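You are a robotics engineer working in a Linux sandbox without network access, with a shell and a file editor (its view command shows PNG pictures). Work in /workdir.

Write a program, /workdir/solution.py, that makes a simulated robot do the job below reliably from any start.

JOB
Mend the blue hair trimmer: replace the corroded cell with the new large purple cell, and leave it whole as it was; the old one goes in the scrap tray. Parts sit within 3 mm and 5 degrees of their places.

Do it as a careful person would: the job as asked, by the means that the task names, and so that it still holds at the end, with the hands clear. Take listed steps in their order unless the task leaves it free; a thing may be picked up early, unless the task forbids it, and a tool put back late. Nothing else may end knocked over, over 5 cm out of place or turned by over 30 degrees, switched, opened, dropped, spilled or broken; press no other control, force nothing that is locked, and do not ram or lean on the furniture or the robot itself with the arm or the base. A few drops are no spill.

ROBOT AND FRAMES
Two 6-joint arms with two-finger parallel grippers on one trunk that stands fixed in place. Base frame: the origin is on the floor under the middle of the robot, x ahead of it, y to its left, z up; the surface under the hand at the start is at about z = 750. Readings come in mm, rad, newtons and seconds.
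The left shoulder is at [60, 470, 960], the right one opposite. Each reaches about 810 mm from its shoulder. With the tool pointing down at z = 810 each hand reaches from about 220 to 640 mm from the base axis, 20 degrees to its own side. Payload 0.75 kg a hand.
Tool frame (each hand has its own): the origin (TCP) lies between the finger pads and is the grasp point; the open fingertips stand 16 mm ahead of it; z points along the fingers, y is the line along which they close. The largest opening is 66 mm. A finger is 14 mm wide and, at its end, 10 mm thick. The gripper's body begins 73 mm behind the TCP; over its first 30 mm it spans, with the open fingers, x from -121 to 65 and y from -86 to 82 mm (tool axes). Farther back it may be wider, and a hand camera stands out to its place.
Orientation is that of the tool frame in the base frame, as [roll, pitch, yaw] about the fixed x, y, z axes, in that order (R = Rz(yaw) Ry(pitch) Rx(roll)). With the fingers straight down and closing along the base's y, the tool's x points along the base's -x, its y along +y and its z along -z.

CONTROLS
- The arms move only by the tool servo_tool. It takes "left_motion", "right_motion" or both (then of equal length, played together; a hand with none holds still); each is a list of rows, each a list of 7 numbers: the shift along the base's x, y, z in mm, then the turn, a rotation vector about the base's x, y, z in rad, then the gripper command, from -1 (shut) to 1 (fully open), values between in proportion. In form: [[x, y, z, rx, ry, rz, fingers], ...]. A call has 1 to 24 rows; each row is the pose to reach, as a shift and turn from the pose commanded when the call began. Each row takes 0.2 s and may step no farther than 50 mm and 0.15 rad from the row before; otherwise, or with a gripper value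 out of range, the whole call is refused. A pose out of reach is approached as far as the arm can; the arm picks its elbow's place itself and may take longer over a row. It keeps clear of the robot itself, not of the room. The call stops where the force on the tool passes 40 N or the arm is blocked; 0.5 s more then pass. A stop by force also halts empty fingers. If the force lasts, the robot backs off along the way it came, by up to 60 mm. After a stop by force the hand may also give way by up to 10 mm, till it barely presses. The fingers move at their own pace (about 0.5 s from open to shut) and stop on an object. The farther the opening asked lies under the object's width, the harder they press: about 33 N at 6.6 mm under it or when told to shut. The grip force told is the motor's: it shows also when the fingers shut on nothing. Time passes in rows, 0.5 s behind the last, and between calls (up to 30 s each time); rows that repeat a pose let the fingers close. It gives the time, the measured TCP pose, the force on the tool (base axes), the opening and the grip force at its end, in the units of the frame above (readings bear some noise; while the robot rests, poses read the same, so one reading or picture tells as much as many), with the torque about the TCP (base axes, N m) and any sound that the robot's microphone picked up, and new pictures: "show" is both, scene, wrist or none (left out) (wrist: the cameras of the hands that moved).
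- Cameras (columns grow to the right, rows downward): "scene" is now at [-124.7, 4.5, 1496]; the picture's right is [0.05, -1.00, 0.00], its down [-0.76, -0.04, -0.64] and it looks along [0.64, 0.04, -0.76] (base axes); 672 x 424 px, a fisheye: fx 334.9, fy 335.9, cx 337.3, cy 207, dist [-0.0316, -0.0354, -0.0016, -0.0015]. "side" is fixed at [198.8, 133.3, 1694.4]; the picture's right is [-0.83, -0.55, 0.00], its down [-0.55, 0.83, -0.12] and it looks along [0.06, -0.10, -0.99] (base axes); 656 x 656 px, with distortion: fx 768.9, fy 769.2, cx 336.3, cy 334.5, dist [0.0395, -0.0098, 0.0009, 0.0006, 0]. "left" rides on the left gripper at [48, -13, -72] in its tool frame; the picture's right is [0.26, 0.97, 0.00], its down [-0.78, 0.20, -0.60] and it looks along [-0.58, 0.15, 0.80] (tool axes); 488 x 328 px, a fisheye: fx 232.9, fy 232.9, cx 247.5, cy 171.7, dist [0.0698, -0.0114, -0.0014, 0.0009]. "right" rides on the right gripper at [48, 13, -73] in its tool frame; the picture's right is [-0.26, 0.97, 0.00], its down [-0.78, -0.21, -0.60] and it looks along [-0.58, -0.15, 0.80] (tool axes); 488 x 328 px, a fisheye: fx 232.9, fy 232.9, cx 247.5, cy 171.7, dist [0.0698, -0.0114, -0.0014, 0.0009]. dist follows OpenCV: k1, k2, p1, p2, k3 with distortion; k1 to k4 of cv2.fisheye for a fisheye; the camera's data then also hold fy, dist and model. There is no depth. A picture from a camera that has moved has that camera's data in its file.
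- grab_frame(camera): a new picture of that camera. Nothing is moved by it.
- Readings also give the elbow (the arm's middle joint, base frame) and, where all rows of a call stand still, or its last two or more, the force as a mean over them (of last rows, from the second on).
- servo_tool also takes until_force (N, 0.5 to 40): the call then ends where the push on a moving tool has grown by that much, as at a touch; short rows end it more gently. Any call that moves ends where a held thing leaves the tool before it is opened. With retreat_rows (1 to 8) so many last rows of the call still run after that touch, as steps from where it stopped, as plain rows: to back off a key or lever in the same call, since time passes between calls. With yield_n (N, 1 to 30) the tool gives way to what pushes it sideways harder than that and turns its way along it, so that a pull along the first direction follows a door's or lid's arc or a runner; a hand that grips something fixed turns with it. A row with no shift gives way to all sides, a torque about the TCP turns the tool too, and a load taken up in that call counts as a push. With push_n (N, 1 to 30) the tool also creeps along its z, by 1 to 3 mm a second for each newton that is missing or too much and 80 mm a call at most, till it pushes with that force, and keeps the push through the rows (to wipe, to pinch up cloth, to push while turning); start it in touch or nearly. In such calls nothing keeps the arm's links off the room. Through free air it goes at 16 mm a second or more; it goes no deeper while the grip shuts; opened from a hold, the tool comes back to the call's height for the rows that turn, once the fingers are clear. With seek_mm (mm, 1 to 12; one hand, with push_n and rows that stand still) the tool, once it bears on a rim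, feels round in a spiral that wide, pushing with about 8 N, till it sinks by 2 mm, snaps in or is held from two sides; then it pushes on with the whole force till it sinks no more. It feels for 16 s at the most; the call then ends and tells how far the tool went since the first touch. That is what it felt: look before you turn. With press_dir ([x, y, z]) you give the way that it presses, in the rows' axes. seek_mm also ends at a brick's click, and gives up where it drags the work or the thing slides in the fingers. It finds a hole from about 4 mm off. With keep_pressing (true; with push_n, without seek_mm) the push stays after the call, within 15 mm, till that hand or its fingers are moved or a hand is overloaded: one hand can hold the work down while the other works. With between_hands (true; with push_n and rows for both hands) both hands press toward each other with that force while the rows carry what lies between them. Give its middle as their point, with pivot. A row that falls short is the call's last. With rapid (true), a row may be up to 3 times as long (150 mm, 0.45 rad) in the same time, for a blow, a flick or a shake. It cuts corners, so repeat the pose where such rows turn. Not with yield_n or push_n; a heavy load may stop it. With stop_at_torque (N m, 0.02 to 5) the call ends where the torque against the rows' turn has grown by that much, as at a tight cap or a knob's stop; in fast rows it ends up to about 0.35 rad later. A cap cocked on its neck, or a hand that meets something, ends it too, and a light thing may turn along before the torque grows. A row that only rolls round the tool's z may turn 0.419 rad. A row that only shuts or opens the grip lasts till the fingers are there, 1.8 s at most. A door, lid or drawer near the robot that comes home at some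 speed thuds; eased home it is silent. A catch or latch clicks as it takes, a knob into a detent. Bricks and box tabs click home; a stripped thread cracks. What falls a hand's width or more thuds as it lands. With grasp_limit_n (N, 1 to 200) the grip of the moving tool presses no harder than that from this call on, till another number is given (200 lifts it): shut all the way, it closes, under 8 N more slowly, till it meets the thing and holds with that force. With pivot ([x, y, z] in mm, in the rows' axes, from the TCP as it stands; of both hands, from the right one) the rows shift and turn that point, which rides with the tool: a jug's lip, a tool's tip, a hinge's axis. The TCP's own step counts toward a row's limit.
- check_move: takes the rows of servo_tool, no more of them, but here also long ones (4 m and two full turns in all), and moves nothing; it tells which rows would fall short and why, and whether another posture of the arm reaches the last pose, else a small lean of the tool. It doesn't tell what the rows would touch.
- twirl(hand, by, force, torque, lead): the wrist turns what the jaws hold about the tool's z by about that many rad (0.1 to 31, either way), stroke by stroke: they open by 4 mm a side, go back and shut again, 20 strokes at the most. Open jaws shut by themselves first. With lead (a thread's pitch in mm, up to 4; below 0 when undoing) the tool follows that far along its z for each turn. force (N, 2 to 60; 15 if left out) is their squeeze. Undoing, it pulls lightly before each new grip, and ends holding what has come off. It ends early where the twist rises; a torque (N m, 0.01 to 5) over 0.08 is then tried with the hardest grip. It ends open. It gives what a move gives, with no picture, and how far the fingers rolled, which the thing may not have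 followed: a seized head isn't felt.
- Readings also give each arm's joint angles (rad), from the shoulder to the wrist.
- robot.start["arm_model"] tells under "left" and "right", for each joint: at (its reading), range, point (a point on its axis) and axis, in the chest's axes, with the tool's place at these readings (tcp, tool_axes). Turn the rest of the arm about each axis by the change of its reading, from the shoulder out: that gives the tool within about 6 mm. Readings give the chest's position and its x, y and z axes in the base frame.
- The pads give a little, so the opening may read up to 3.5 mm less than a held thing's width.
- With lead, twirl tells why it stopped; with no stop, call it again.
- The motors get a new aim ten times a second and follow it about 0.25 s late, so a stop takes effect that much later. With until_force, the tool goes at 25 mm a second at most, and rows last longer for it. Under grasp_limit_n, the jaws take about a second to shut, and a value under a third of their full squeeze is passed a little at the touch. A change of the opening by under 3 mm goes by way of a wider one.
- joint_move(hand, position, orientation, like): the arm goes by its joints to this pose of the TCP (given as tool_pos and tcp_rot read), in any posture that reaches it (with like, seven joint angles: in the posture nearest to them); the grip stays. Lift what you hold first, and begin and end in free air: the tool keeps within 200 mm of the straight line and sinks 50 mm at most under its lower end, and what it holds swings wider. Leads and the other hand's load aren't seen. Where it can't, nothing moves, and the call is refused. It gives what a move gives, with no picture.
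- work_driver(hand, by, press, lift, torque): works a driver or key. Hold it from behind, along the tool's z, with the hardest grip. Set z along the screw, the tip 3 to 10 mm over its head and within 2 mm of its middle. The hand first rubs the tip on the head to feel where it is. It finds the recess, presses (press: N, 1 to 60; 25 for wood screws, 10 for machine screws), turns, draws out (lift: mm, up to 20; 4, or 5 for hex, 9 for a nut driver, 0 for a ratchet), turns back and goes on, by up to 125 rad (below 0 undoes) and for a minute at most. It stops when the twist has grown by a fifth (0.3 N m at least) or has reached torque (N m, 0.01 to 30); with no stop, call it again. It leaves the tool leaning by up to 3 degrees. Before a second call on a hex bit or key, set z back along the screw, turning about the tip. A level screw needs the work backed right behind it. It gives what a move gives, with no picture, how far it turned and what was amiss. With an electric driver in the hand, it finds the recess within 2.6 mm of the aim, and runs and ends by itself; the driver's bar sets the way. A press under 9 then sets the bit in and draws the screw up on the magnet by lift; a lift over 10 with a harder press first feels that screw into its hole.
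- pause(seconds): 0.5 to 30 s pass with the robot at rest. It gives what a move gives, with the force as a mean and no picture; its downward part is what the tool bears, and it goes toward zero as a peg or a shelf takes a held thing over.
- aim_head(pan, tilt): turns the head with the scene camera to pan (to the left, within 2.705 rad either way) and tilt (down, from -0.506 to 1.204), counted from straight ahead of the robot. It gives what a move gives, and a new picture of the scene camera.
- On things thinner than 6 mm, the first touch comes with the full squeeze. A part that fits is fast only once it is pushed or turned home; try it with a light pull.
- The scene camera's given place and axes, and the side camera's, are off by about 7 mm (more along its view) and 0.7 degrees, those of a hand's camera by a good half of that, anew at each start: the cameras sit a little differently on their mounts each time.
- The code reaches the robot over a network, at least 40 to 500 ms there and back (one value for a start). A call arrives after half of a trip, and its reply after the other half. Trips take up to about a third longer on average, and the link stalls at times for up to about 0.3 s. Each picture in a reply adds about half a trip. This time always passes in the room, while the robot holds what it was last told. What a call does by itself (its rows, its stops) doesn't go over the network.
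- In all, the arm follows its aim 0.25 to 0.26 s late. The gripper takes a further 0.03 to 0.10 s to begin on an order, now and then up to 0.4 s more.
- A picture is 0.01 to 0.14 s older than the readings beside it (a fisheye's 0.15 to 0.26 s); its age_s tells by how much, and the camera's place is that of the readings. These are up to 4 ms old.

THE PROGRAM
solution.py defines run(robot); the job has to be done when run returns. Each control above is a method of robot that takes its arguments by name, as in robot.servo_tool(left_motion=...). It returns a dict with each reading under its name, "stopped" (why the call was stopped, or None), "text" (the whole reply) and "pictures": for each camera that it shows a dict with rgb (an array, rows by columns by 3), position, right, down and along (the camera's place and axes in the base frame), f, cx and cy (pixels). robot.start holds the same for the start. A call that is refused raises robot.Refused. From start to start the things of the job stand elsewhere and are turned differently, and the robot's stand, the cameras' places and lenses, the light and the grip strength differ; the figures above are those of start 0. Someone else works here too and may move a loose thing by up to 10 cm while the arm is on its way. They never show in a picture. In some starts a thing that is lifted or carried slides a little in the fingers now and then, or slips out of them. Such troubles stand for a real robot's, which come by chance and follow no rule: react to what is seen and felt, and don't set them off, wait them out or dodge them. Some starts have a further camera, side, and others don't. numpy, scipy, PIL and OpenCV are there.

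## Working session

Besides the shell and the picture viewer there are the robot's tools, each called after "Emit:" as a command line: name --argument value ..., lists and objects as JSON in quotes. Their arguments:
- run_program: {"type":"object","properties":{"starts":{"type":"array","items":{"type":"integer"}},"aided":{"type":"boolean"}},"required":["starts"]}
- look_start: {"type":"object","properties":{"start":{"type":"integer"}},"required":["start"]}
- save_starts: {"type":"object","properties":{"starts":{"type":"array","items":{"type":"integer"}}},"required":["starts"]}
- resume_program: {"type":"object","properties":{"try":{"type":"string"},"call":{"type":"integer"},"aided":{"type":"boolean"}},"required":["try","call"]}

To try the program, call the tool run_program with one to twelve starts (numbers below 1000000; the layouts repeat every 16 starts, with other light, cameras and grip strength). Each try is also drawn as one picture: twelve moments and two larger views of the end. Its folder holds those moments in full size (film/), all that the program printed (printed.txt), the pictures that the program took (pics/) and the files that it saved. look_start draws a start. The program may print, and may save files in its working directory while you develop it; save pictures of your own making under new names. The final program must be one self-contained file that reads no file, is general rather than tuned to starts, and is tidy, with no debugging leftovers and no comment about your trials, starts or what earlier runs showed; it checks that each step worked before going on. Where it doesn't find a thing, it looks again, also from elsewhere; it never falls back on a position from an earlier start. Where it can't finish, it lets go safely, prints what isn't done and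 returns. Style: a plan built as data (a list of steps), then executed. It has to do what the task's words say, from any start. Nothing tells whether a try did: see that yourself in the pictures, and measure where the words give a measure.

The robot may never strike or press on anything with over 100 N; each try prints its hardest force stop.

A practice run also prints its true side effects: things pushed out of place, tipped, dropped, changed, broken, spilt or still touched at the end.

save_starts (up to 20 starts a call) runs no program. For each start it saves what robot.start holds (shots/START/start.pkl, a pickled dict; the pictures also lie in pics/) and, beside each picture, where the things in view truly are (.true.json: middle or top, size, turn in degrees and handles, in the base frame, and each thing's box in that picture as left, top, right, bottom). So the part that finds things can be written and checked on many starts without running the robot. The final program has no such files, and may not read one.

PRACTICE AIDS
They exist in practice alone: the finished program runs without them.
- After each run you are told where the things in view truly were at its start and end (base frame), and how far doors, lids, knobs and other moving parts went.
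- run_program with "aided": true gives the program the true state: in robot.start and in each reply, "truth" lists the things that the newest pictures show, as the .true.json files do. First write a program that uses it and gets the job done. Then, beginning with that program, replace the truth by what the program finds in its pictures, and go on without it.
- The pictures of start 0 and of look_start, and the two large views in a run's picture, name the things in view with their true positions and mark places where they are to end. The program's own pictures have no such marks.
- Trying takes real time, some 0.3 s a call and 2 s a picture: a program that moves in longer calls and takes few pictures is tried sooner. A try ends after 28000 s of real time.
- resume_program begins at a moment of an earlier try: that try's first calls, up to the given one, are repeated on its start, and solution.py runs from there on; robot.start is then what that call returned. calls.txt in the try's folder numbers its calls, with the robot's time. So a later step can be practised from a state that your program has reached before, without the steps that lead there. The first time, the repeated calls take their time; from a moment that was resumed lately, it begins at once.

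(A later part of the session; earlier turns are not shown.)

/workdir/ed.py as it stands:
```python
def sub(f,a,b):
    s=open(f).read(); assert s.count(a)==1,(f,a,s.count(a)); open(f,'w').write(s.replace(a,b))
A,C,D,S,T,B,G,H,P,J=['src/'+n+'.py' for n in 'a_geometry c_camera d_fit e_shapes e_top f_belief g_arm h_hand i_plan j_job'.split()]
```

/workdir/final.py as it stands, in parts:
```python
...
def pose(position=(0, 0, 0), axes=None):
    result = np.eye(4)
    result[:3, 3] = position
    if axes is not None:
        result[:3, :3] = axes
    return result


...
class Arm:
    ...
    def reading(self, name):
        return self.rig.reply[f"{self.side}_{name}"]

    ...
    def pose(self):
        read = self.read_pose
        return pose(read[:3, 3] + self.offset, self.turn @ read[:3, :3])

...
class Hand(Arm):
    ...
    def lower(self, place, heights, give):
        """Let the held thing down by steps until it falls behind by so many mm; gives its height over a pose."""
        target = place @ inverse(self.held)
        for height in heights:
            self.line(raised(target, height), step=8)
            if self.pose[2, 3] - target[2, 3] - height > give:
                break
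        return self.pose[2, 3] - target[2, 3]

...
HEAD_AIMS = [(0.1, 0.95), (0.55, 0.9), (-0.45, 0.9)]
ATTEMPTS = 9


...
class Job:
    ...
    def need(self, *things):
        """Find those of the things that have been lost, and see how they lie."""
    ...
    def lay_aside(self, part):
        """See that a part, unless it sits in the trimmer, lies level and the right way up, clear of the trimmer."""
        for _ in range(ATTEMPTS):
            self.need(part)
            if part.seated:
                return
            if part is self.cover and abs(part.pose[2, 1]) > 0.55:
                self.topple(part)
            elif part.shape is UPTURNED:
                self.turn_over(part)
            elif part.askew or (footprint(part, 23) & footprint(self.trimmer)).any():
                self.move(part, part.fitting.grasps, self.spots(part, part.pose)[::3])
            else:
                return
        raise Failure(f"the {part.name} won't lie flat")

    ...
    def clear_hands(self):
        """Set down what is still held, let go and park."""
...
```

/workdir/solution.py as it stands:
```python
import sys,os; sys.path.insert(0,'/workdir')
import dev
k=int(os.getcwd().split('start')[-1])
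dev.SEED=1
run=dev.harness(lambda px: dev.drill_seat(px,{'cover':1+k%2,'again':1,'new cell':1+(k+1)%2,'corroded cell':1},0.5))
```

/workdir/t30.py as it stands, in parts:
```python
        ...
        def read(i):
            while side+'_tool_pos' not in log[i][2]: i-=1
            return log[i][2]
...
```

```bash
cd /workdir; cat mont.py; ls -la runs/046_start105/ov/v 2>/dev/null; python mont.py 4 0.8 $(for f in 101_cover.jpg 138_cover.jpg 143_loaded.jpg 152_cover.jpg 182_cover.jpg 198_loaded.jpg 206_cover.jpg 235_cover.jpg 244_cover.jpg 265_cover.jpg 289_cover.jpg 302_cover.jpg; do echo runs/046_start105/ov/$f; done); ls -la v/m.png
```

```text
import sys,cv2,numpy as np,glob,os
def mont(fs,out,cols=3,scale=1.0):
    ims=[]
    for f in fs:
        im=cv2.imread(f); im=cv2.resize(im,None,fx=scale,fy=scale,interpolation=cv2.INTER_CUBIC if scale>1 else cv2.INTER_AREA)
        cv2.putText(im,'/'.join(f.split('/')[-3::2]),(5,16),0,0.5,(0,255,0),1); ims.append(im)
    H=max(i.shape[0] for i in ims); W=max(i.shape[1] for i in ims)
    ims=[cv2.copyMakeBorder(i,0,H-i.shape[0],0,W-i.shape[1],0) for i in ims]
    while len(ims)%cols: ims.append(ims[0]*0)
    cv2.imwrite(out,np.vstack([np.hstack(ims[i:i+cols]) for i in range(0,len(ims),cols)]))
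if __name__=='__main__': mont(sys.argv[3:],'v/m.png',int(sys.argv[1]),float(sys.argv[2]))
-rw-r--r-- 1 agent agent 5753312 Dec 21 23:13 v/m.png
```

View /workdir/v/m.png

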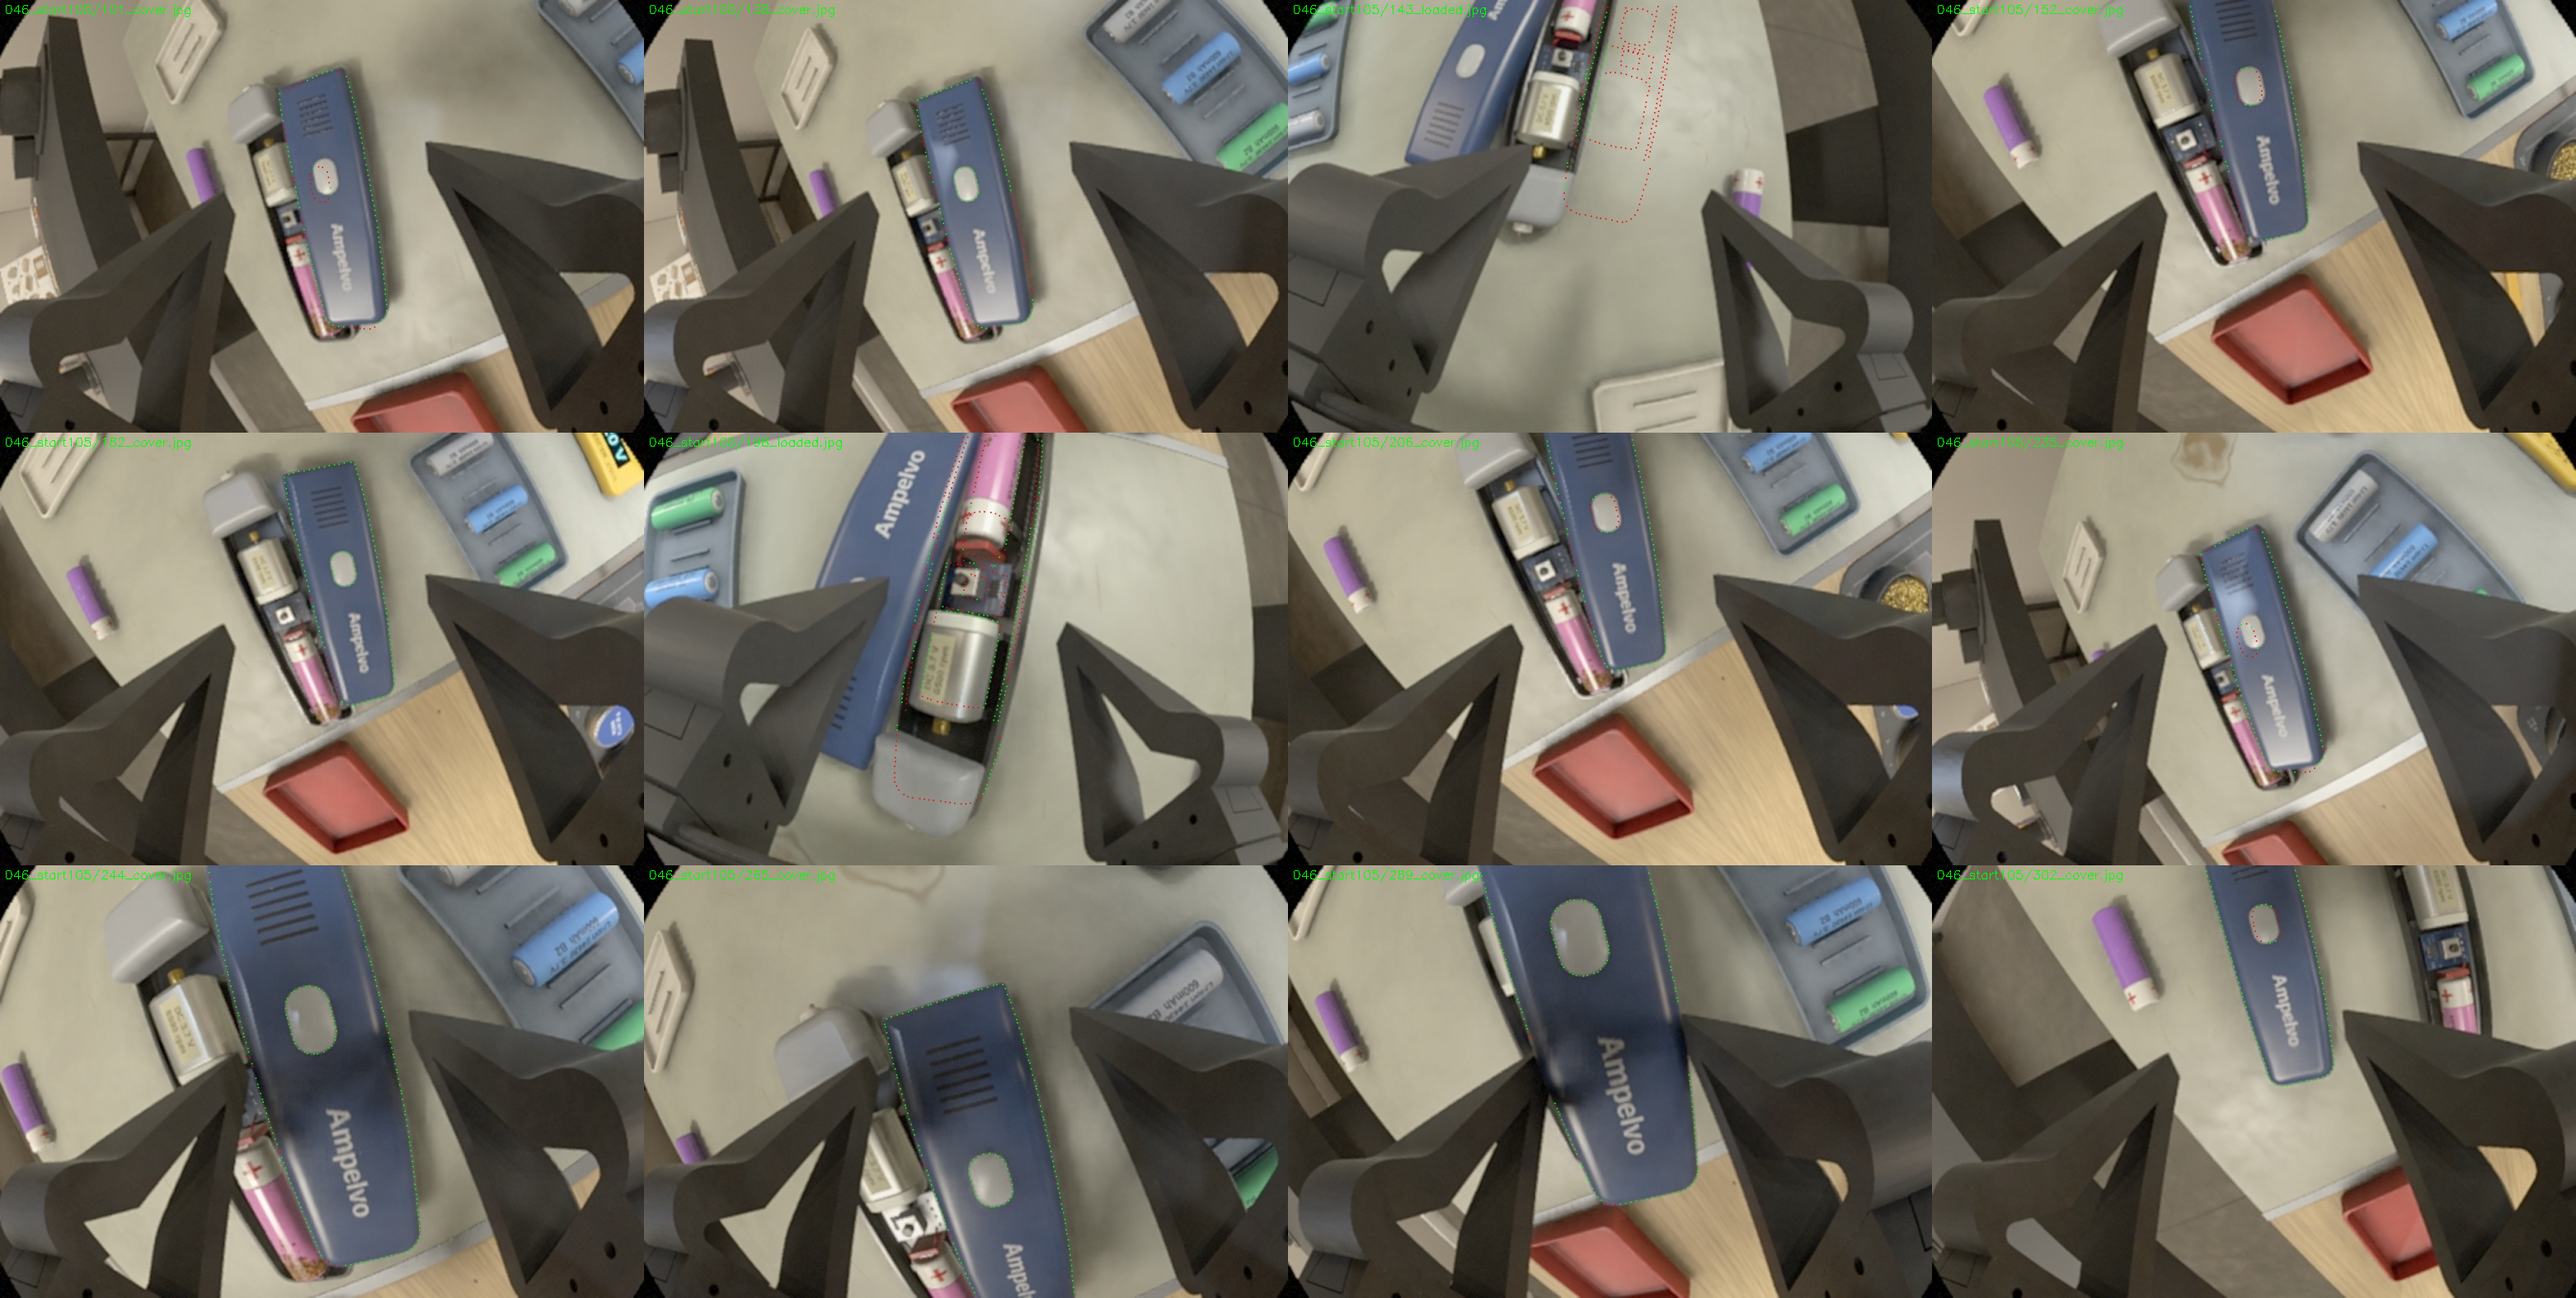

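```bash
cd /workdir; for f in runs/0{35,38,39,40,41,43,44,45,46}_*/out.txt; do grep -B1 "Trouble: something is in the way" $f | grep lower | sed "s|^|$f |" | cut -c1-150; done; echo; cat src/g_arm.py
```

```text
runs/035_start57/out.txt [78] lower 14 r t=117.9 e=[-2.6  3.2 17.4] [ 0.1  0.6 -0.3] F=[ 4.9 -2.8  0.6] w=44.9 m=0.26
runs/041_start62/out.txt [403] lower 7 l t=700.6 e=[-1.1 -1.8 12.2] [-0.4  0.2  0.2] F=[3.2 9.7 9.4] w=45.0 m=0.21
runs/041_start62/out.txt [410] lower 7 l t=712.5 e=[ 0.4 -0.3 12.3] [ 0.1 -0.1 -0. ] F=[-0.3  1.8 16.3] w=45.0 m=0.52
runs/041_start62/out.txt [418] lower 7 l t=726.8 e=[-1.4 -2.7 12. ] [-0.3  0.4  0.3] F=[5.5 2.6 6.3] w=44.8 m=0.23
runs/043_start60/out.txt [175] lower 7 r t=352.2 e=[ 2.7 -2.4 12.5] [-0.3 -0.4  0. ] F=[-0.2  2.3 11.2] w=16.4 m=0.26
runs/043_start68/out.txt [417] lower 14 l t=739.0 e=[ 0.3 -4.8 22.9] [-1.1 -0.4  1.4] F=[-0.9  3.3 18.4] w=44.6 m=0.54
runs/045_start60/out.txt [174] lower 7 r t=346.0 e=[-0.   1.3 13.9] [ 0.2  0.4 -0.3] F=[ 5.4 -4.6 15.3] w=16.5 m=0.42
runs/045_start62/out.txt [117] lower 7 l t=211.3 e=[-0.5 -3.1 12. ] [-0.6  0.2 -0.3] F=[2.8 7.7 7.4] w=44.7 m=0.27
runs/045_start62/out.txt [123] lower 14 l t=222.6 e=[15.7  4.5 43.8] [ 1.1 -3.7  5.1] F=[-18.2   8.8  30.8] w=44.7 m=0.32
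runs/046_start105/out.txt [573] lower 14 r t=1183.7 e=[-2.   6.2 17.2] [ 0.7  0.6 -0.2] F=[ 1.3 -2.1  0.5] w=16.7 m=0.49



# ---------------------------------------------------------------- arms

# Joint friction and sag: how far the command leads a joint (rad) when it moves one way or the other.
LEAD_RISING = np.array([0.001, -0.005, 0.001, 0.005, 0.002, 0.001])
LEAD_FALLING = np.array([-0.001, -0.035, -0.014, -0.003, -0.005, -0.001])
JOINT_STIFFNESS = np.array([34.0, 205.0, 175.0, 8.0, 29.0, 8.0])
FULL_OPENING = 66.0
MAX_ROWS = 24
BEARING_FORCE = 14.0  # an upward force beyond what the joints' friction shows


class Arm:
    """One arm. Poses are true ones: the readings, corrected by what its camera has seen."""

    def __init__(self, rig, side):
        self.rig, self.side = rig, side
        self.kinematics = Kinematics(rig.reply, side)
        self.command = self.read_pose
        self.opening = FULL_OPENING
        self.offset, self.turn = np.zeros(3), np.eye(3)
        self.states = rig.belief.extend(self, [5] * 3 + [0.04] * 3)
        self.last_look = self.read_pose

    def reading(self, name):
        return self.rig.reply[f"{self.side}_{name}"]

    @property
    def read_pose(self):
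        return pose(self.reading("tool_pos"), Rotation.from_euler("xyz", self.reading("tcp_rot")).as_matrix())

    @property
    def pose(self):
        read = self.read_pose
        return pose(read[:3, 3] + self.offset, self.turn @ read[:3, :3])

    @property
    def width(self):
        return self.reading("width")

    def correct(self, change):
        self.offset, self.turn = self.offset + change[:3], rotation(change[3:]) @ self.turn

    def as_read(self, frame):
        return pose(frame[:3, 3] - self.offset, self.turn.T @ frame[:3, :3])

    def margin(self, frame):
        return self.kinematics.margin(self.as_read(frame))

    def send(self, commands):
        """Play commanded poses, in steps that a row can take."""
        fingers = float(np.clip(2 * self.opening / FULL_OPENING - 1, -1, 1))
        frames = [frame for start, end in zip([self.command] + commands, commands)
                  for frame in steps_between(start, end, 45, 0.14)]
        for first in range(0, len(frames), MAX_ROWS):
            part = frames[first:first + MAX_ROWS]
            rows = [[*map(float, difference(self.command, frame)), fingers] for frame in part]
            reply = self.rig.call("servo_tool", **{self.side + "_motion": rows})
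            self.command = part[-1]
            if reply["stopped"] or "out of reach" in reply["text"]:
                for arm in self.rig.hands if reply["stopped"] else [self]:
                    arm.command = arm.read_pose
                reason = reply["stopped"] or f"the {self.side} arm fell short"
                raise (Failure if "held thing" in reason else Hindered)(reason)

    def lead(self):
        """How far the command is ahead of each joint now."""
        return self.kinematics.joints(self.command) - self.kinematics.joints(self.read_pose)

    def follow(self, path):
        """Pass through poses, commanding each joint ahead by what its friction takes."""
        before, lead = self.kinematics.joints(self.read_pose), self.lead()
        commands = []
        for frame in path:
            q = self.kinematics.joints(self.as_read(frame))
            rising, falling = q - before > 0.002, q - before < -0.002
            lead = np.where(rising, LEAD_RISING, np.where(falling, LEAD_FALLING, lead))
            before = np.where(rising | falling, q, before)
            commands.append(self.kinematics.forward(q + lead))
        self.send(commands + commands[-1:])

    def line(self, target, step=20.0):
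        self.follow(steps_between(self.pose, target, step, 0.07))

    def swing(self, target):
        """Long move by the joints, in an arch over the straight line."""
        start = self.pose
        first, last = (self.kinematics.joints(self.as_read(frame)) for frame in (start, target))
        arch = min(0.3 * norm(target[:3, 3] - start[:3, 3]), 50)
        path = [start]
        for share in np.linspace(0, 1, 201):
            read = self.kinematics.forward(first + (last - first) * share)
            frame = pose(read[:3, 3] + self.offset, self.turn @ read[:3, :3])
            height = start[2, 3] + (target[2, 3] - start[2, 3]) * share + 4 * arch * share * (1 - share)
            lifted = raised(frame, max(height - frame[2, 3], 0))
            frame = lifted if self.margin(lifted) > 0 else frame
            change = difference(path[-1], frame)
            if norm(change[:3]) > 24 or norm(change[3:]) > 0.1 or share == 1:
                path.append(frame)
        self.follow(path[1:])

    def level_path(self, start, end):
        """A path that keeps a held thing level, or None if the arm can't follow any."""
        return next((path for path in level_paths(start, end) if min(map(self.margin, path)) > 0), None)

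    def settle(self, target):
        """Creep onto a pose that is already near: a joint that has stuck short is led a little more."""
        for tolerance in (0.7, 0.8, 1.0, 1.3, 1.6, 2.0, 2.4):
            miss = difference(self.pose, target)
            if norm(miss[:3]) < tolerance and norm(miss[3:]) < 0.012 * tolerance:
                return
            if miss[2] < -1 and self.reading("force")[2] > BEARING_FORCE:
                return self.relax()
            q, lead = self.kinematics.joints(self.as_read(target)), self.lead()
            way = q - self.kinematics.joints(self.read_pose)
            lead = np.where(way > 0.001, np.maximum(lead, LEAD_RISING - 0.002),
                            np.where(way < -0.001, np.minimum(lead, LEAD_FALLING + 0.002), lead))
            self.send([self.kinematics.forward(q + lead)] * 2)

    def wind_to(self, q):
        start = self.kinematics.joints(self.command)
        self.send([self.kinematics.forward(start + (q - start) * share) for share in (0.33, 0.67, 1, 1)])

    def press(self, force):
        """Press down harder by so many newtons, by winding up each joint by its share."""
        torques = self.kinematics.torques(self.kinematics.joints(self.read_pose), -UP * force)
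        self.wind_to(self.kinematics.joints(self.command) + torques / JOINT_STIFFNESS)

    def relax(self):
        """Stay in place and stop pressing."""
        self.wind_to(self.kinematics.joints(self.read_pose) + (LEAD_RISING + LEAD_FALLING) / 2)

    def grip(self, opening):
        if opening != self.opening:
            self.opening = opening
            self.send([self.command] * 3)

    def jump(self, target):
        """Move by joint_move, which also makes the commanded pose known."""
        read = self.as_read(target)
        self.rig.call("joint_move", hand=self.side, position=read[:3, 3].tolist(),
                      orientation=Rotation.from_matrix(read[:3, :3]).as_euler("xyz").tolist())
        self.command = read
```

```bash
cd /workdir; for r in 035 044; do cat runs/${r}_*/out.txt | grep Trouble | sort | uniq -c | sort -rn; echo; done; cat dev.py | head -150
```

```text
      8 Trouble: no hand gets at the trimmer
      2 Trouble: the cover lies elsewhere
      1 Trouble: the trimmer lies elsewhere
      1 Trouble: the cover doesn't snap in
      1 Trouble: stopped in row 11 (right hand): the held thing left the tool; the commanded pose is now the measured one
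      1 Trouble: something is in the way of the cover

      9 Trouble: the trimmer isn't where it was
      2 Trouble: the corroded cell isn't where it was
      1 Trouble: the fingers don't get round the trimmer
      1 Trouble: the cover lies elsewhere
      1 Trouble: stopped in row 5 (right hand): the held thing left the tool; the commanded pose is now the measured one
      1 Trouble: stopped in row 1 (right hand): the held thing left the tool; the commanded pose is now the measured one

import glob,pickle,sys,os,traceback,time
for _f in sorted(glob.glob('/workdir/src/*.py')): exec(compile(open(_f).read(),_f,'exec'),globals())
job_run=run
np.set_printoptions(precision=1,suppress=True,linewidth=190)
def _slim(r):
    if not r.get('pictures'): return r
    return {**r,'pictures':{c:{**p,'rgb':p['rgb'].astype(np.uint8)} for c,p in r['pictures'].items()}}
class Proxy:
    def __init__(s,r): s._r=r; s.start=r.start; s.Refused=r.Refused; s.log=[]; s.last=r.start
    def __getattr__(s,n):
        def f(**k):
            r=getattr(s._r,n)(**k); s.log.append((n,k,r))
            if 't' in r: s.last=r
            if r.get('heard') or r.get('stopped') or 'out of reach' in r['text']:
                print(f'[{len(s.log)}] !! t={r.get("t")}',[x for x in r['text'].split('\n') if not x.startswith(('left_','right_','t:','chest','head')) and 'joints allow' not in x])
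            return r
        return f
    def truth(s,name):
        for r in [l[2] for l in s.log[::-1]]+[s.start]:
            for t in r.get('truth') or []:
                if t['name']==name and 'centre' in t: return t
def tell(rig,arm,tag='',target=None):
    r=rig.reply; n=len(rig.robot.log)
    if tag=='plan':
        g=target.grasp; print(f"[{n}] plan {arm.side[0]} cost {target.cost:.1f} grasp {g.frame[:3,3]} axis {g.frame[:3,2]*10} roll {g.roll} goal {target.goal[:3,3]} {np.degrees(yaw_of(target.goal)):.0f}"); return
    e=difference(target,arm.pose); T=getattr(rig,'frame',None)
    ax=rotation(UP*(yaw_of(target)+math.pi))
    print(f"[{n}] {tag} {arm.side[0]} t={r['t']} e={e[:3]@ax} {np.degrees(e[3:])@ax} F={np.array(arm.reading('force'))@ax} w={arm.width} m={arm.margin(arm.pose):.2f}")
Rig.tell=tell
def harness(fn):
    def run(robot):
        px=Proxy(robot); old=sys.stdout; sys.stdout=open('out.txt','w',buffering=1); err=None; t0=time.time()
        try: fn(px)
        except Exception: err=traceback.format_exc(); print(err)
        print('END calls',len(px.log),'t',px.last['t'],'real',round(time.time()-t0),'cpu',round(time.process_time()))
        sys.stdout=old
        pickle.dump((px.start,px.log),open('log.pkl','wb')); pickle.dump(NOTES,open('notes.pkl','wb'))
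        L=open('out.txt').read().split('\n')
        print('\n'.join(f'{k}'+(f' x{n}' if n>1 else '') for k,g in itertools.groupby(l[:110] for l in L if l.startswith(('Trouble','Done','Not done','END'))) for n in [len(list(g))]))
        if err: print(err[-700:])
    return run
def overlay(v,feats,seen,s=2,im=None,gamma=0.6):
    if im is None: im=cv2.resize((255*(v.rgb/255)**gamma).astype(np.uint8),None,fx=s,fy=s,interpolation=cv2.INTER_CUBIC)
    P,N,T=edge_points(v,feats,seen)
    if len(P)==0: return im
    px=v.project(transform(seen,P)); o,w=match_edges(v,px,N,T,2.5)
    for p,oo,ww in zip(px,o,w):
        q=np.round(((p+.5)*s-.5)).astype(int); im[max(q[1],0):q[1]+2,max(q[0],0):q[0]+2]=(0,255,0) if ww>.2 and abs(oo)<1.2 else (255,0,0)
    return im
NOTES=[]
def shape_name(t): return 'closed' if t.shape is CLOSED else 'loaded' if t.shape is LOADED else 'empty' if t.shape is EMPTY else t.name.split()[0]
def _note(rig,arm,view,thing,res):
    seen,share,count=res[:3]; nm=shape_name(thing)
    n=len(rig.robot.log); f=view.pose@seen
    if thing is arm.load:
        d=difference(np.eye(4),inverse(arm.held)@arm.mount@seen); print(f'[{n}] held {arm.side[0]} {nm} {share:.2f}/{count} d={d[:3]} {np.degrees(d[3:])} w={arm.width}')
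    else:
        d=difference(np.eye(4),inverse(thing.pose)@f); print(f'[{n}] see {arm.side[0]} {nm} {share:.2f}/{count} at {f[:3,3]} {np.degrees(yaw_of(f)):.1f} d={d[:3]} {np.degrees(d[3:])} err={arm.offset} {np.degrees(rotation_vector(arm.turn))}')
    os.makedirs('ov',exist_ok=True); cv2.imwrite(f'ov/{n:03d}_{nm}.jpg',overlay(view,thing.shape.edges,seen)[...,::-1])
    NOTES.append(dict(n=n,hand=arm.side,name=nm,seen=seen,share=share,count=count,mount=arm.mount,vp=view.pose,hidden=np.packbits(view.hidden>0),held=thing is arm.load,prior=thing.pose))
Rig.note=_note
_attempt=Job.attempt
def attempt(job,step):
    robot=job.rig.robot; job.rig.robot=None; n=len(robot.log)
    shp=job.trimmer.shape; job.trimmer.shape=shape_name(job.trimmer)
    pickle.dump(job,open(f'ck_{step.__name__}.pkl','wb')); job.rig.robot=robot; job.trimmer.shape=shp
    print(f'STEP {step.__name__} log {n} t {job.rig.reply["t"]}')
    return _attempt(job,step)
Job.attempt=attempt
def resume(px,path,stepname):
    job=pickle.load(open(f'/workdir/runs/{path}/ck_{stepname}.pkl','rb')); job.rig.robot=px; job.rig.reply={**job.rig.reply,**px.start}
    job.trimmer.shape={'closed':CLOSED,'loaded':LOADED,'empty':EMPTY}[job.trimmer.shape]
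    names=[s.__name__ for _,s in PLAN]
    for name,step in PLAN[names.index(stepname):]:
        if not job.attempt(step): job.attempt(Job.clear_hands); print('Not done',name); return
    print('Done')
def commands_at(path,n):
    start,log=pickle.load(open(f'/workdir/runs/{path}/log.pkl','rb'))
    P=lambda r,s: pose(r[s+'_tool_pos'],Rotation.from_euler('xyz',r[s+'_tcp_rot']).as_matrix())
    c={s:P(start,s) for s in ('left','right')}; op={}
    for name,k,r in log[:n]:
        for s in c:
            if name=='servo_tool' and s+'_motion' in k: c[s]=moved(c[s],np.array(k[s+'_motion'][-1][:6])); op[s]=(k[s+'_motion'][-1][6]+1)*33
            if name=='joint_move' and k['hand']==s: c[s]=pose(k['position'],Rotation.from_euler('xyz',k['orientation']).as_matrix())
            if r.get('stopped'): c[s]=P(r,s)
    return c,op
def truth_line(px,tag,names=('purple','shell','cover')):
    r=px.grab_frame(camera='scene')
    print('Done',tag,[(t['name'][6:12],t['centre'],t.get('yaw'),t.get('tilt')) for t in r.get('truth',[]) if any(k in t['name'] for k in names) and 'centre' in t])
def tru(px,name):
    t=px.truth(name)
    return f"{[int(v) for v in t['centre']]} y{t.get('yaw')} t{t.get('tilt')}" if t else '?'
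def drop(hand,way):
    w=hand.width; g=lambda o: float(np.clip(2*o/66-1,-1,1))
    rows=[[*map(float,way*k),0,0,0,g(o)] for k,o in ((1,0),(2,w+10),(3,w+10),(3,w+10),(3,w+10))]
    r=hand.rig.call('servo_tool',**{hand.side+'_motion':rows}); hand.command=shifted(hand.command,way*3)
    if r['stopped']: hand.command=hand.read_pose
    load,hand.load=hand.load,None; hand.send([hand.command]*4); hand.load=load
def recover(job,step):
    for attempt in range(ATTEMPTS):
        try: job.clear_hands(); step(); return True
        except (Failure,job.rig.robot.Refused) as f: print(f'Trouble: {f}')
    return False
def flips():
    out=[]
    for end in (1,-1):
        for lean in (0.55,0.4):
            g=overturning_grasp(end,lean); out.append(g._replace(route=g.route[:23]))
    return out
def drill_cover(px,count=8,flip=(3,)):
    rng=np.random.default_rng(int(abs(px.start['left_tool_pos'][0]*1000))+SEED)
    job=Job(px); cover=job.cover; job.attempt(Job.survey); job.attempt(Job.take_cover_off)
    edge=2.5*ndimage.distance_transform_edt(job.bare)
    for i in range(count):
        for _ in range(100):
            off=flat_pose(rng.uniform(-60,60),rng.uniform(-50,50),rng.uniform(-0.4,0.4),0); a=rng.uniform(0,6.28); way=np.array([math.cos(a),math.sin(a),0])*12
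            if at_points(edge,(job.trimmer.pose@off)[:3,3]+3*way)>70: break
        try:
            job.need(job.trimmer); goal=job.trimmer.pose@off
            if i in flip and not cover.seated:
                sp=[(c+(max(70-at_points(edge,p[:3,3]),0)),p) for c,p in job.spots(cover,cover.pose)[::3]]
                tr=job.pick_up_for(cover,flips(),sp); tr.hand.put_down(tr.goal)
            else:
                if i%2==0:
                    side=rng.choice((1,-1)); way=way*0.1
                    if at_points(edge,transform(job.trimmer.pose,(0,side*70,0)))<25: side=-side
                    goal=job.trimmer.pose@pose((rng.uniform(-45,60),side*rng.uniform(16,24),-22))@turned(pose(),(-side*rng.uniform(0.45,0.7),0,0),(0,0,19))
                if cover.seated: job.pull_off(cover); hand=job.right
                else: hand=job.pick_up_for(cover,COVER_GRASPS,[(0,raised(goal,45*(i%2==0)))]).hand
                if i%2==0: hand.carry(raised(goal,70))
                hand.carry(raised(shifted(goal,-way*2.5),CARRY_HEIGHT)); drop(hand,way)
        except Failure as f: print('Trouble: drill',f)
        n=len(px.log); print(f'DROP {i} [{n}] off {off[:2,3]} -> {tru(px,"blue trimmer cover")} shell {tru(px,"large trimmer shell")}')
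        ok=recover(job,lambda:job.lay_aside(cover))
        print(f'{"Done" if ok else "Not done"} {i} calls {len(px.log)-n} {tru(px,"blue trimmer cover")} seated {cover.seated}')
        if not ok: break
SEED=0
_tell=Rig.tell
def tell2(rig,arm,tag='',target=None):
    if tag=='plan':
        g=target.grasp; kind='over' if len(g.route) else 'wide'
        print(f"[{len(rig.robot.log)}] plan {arm.side[0]} {kind} cost {target.cost:.1f} at {transform(g.frame,FINGERTIPS)} axis {g.frame[:3,2]*10} roll {g.roll} open {g.opening} goal {target.goal[:2,3]} {np.degrees(yaw_of(target.goal)):.0f}")
    else: _tell(rig,arm,tag,target)
Rig.tell=tell2
_study=Hand.study
def study(hand,thing):
    ok=_study(hand,thing); print(f'[{len(hand.rig.robot.log)}] STUDY {ok} {transform(thing.pose,thing.shape.middle)} rpy {np.degrees(Rotation.from_matrix(thing.pose[:3,:3]).as_euler("xyz"))} true {tru(hand.rig.robot,"blue trimmer cover")}'); return ok
Hand.study=study
def load_job(px,path,stepname):
    job=pickle.load(open(f'/workdir/runs/{path}/ck_{stepname}.pkl','rb')); job.rig.robot=px; job.rig.reply={**job.rig.reply,**px.start}
```

```bash
cd /workdir; cp -r src bak/src_2315; cat > /tmp/e1.py <<'EOF'
from ed import *
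sub(H,'''            if self.pose[2, 3] - target[2, 3] - height > give:
                break
''','''            if self.pose[2, 3] - target[2, 3] - height > give + 3 * (self.reading("force")[2] < 3):
                break
''')
sub(H,'''"""Let the held thing down by steps until it falls behind by so many mm; gives its height over a pose."""''',
 '''"""Let the held thing down by steps until it is held up by so many mm; gives its height over a pose."""''')
sub(J,'ATTEMPTS = 9\n','ATTEMPTS = 16  # at one step\nREPEATS = 6  # of one and the same trouble\n')
sub(J,'''        for _ in range(ATTEMPTS):
            self.need(part)''','''        for _ in range(REPEATS):
            self.need(part)''')
sub(J,'''        for attempt in range(ATTEMPTS):
            try:
                if attempt:
                    self.clear_hands()
                step(self)
                return True
            except (Failure, self.rig.robot.Refused) as failure:
                print(f"Trouble: {failure}")
''','''        troubles = []
        while len(troubles) < ATTEMPTS and all(troubles.count(trouble) < REPEATS for trouble in troubles):
            try:
                if troubles:
                    self.clear_hands()
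                step(self)
                return True
            except (Failure, self.rig.robot.Refused) as failure:
                print(f"Trouble: {failure}")
                troubles.append(str(failure))
''')
EOF
PYTHONPATH=/workdir python /tmp/e1.py; awk 'length>119' src/*.py; python build.py; wc -l final.py; cat build.py; cat header.txt; python -c "import ast;ast.parse(open('final.py').read())"; python -c "
import time;t=time.time()
import final;print(time.time()-t)"; grep -n "open(\|truth\|pickle\|imwrite\|tell(\|note(" final.py
```

```text
1896 lines; longest 119
1896 final.py
import glob,re
src=''.join(open(f).read() for f in sorted(glob.glob('/workdir/src/*.py')))
src=re.sub(r'\n    def (note|tell)\(self, \*details\):\n        pass\n','',src)
src=''.join(l for l in src.splitlines(True) if not re.search(r'rig\.(note|tell)\(',l))
head=open('/workdir/header.txt').read()
open('/workdir/final.py','w').write(head+src)
print(len((head+src).splitlines()),'lines; longest',max(map(len,src.splitlines())))
"""Replace the corroded cell of the blue hair trimmer with the new purple one.

The head camera tells roughly where things lie. The hands' cameras then fit edge models to them, which
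also corrects the arms' readings. The job is the list PLAN at the end of this file.
"""
1.8614375591278076
```

```bash
cd /workdir; cp final.py solution.py; cp final.py bak/final_2320.py
```

```text
(no output)
```

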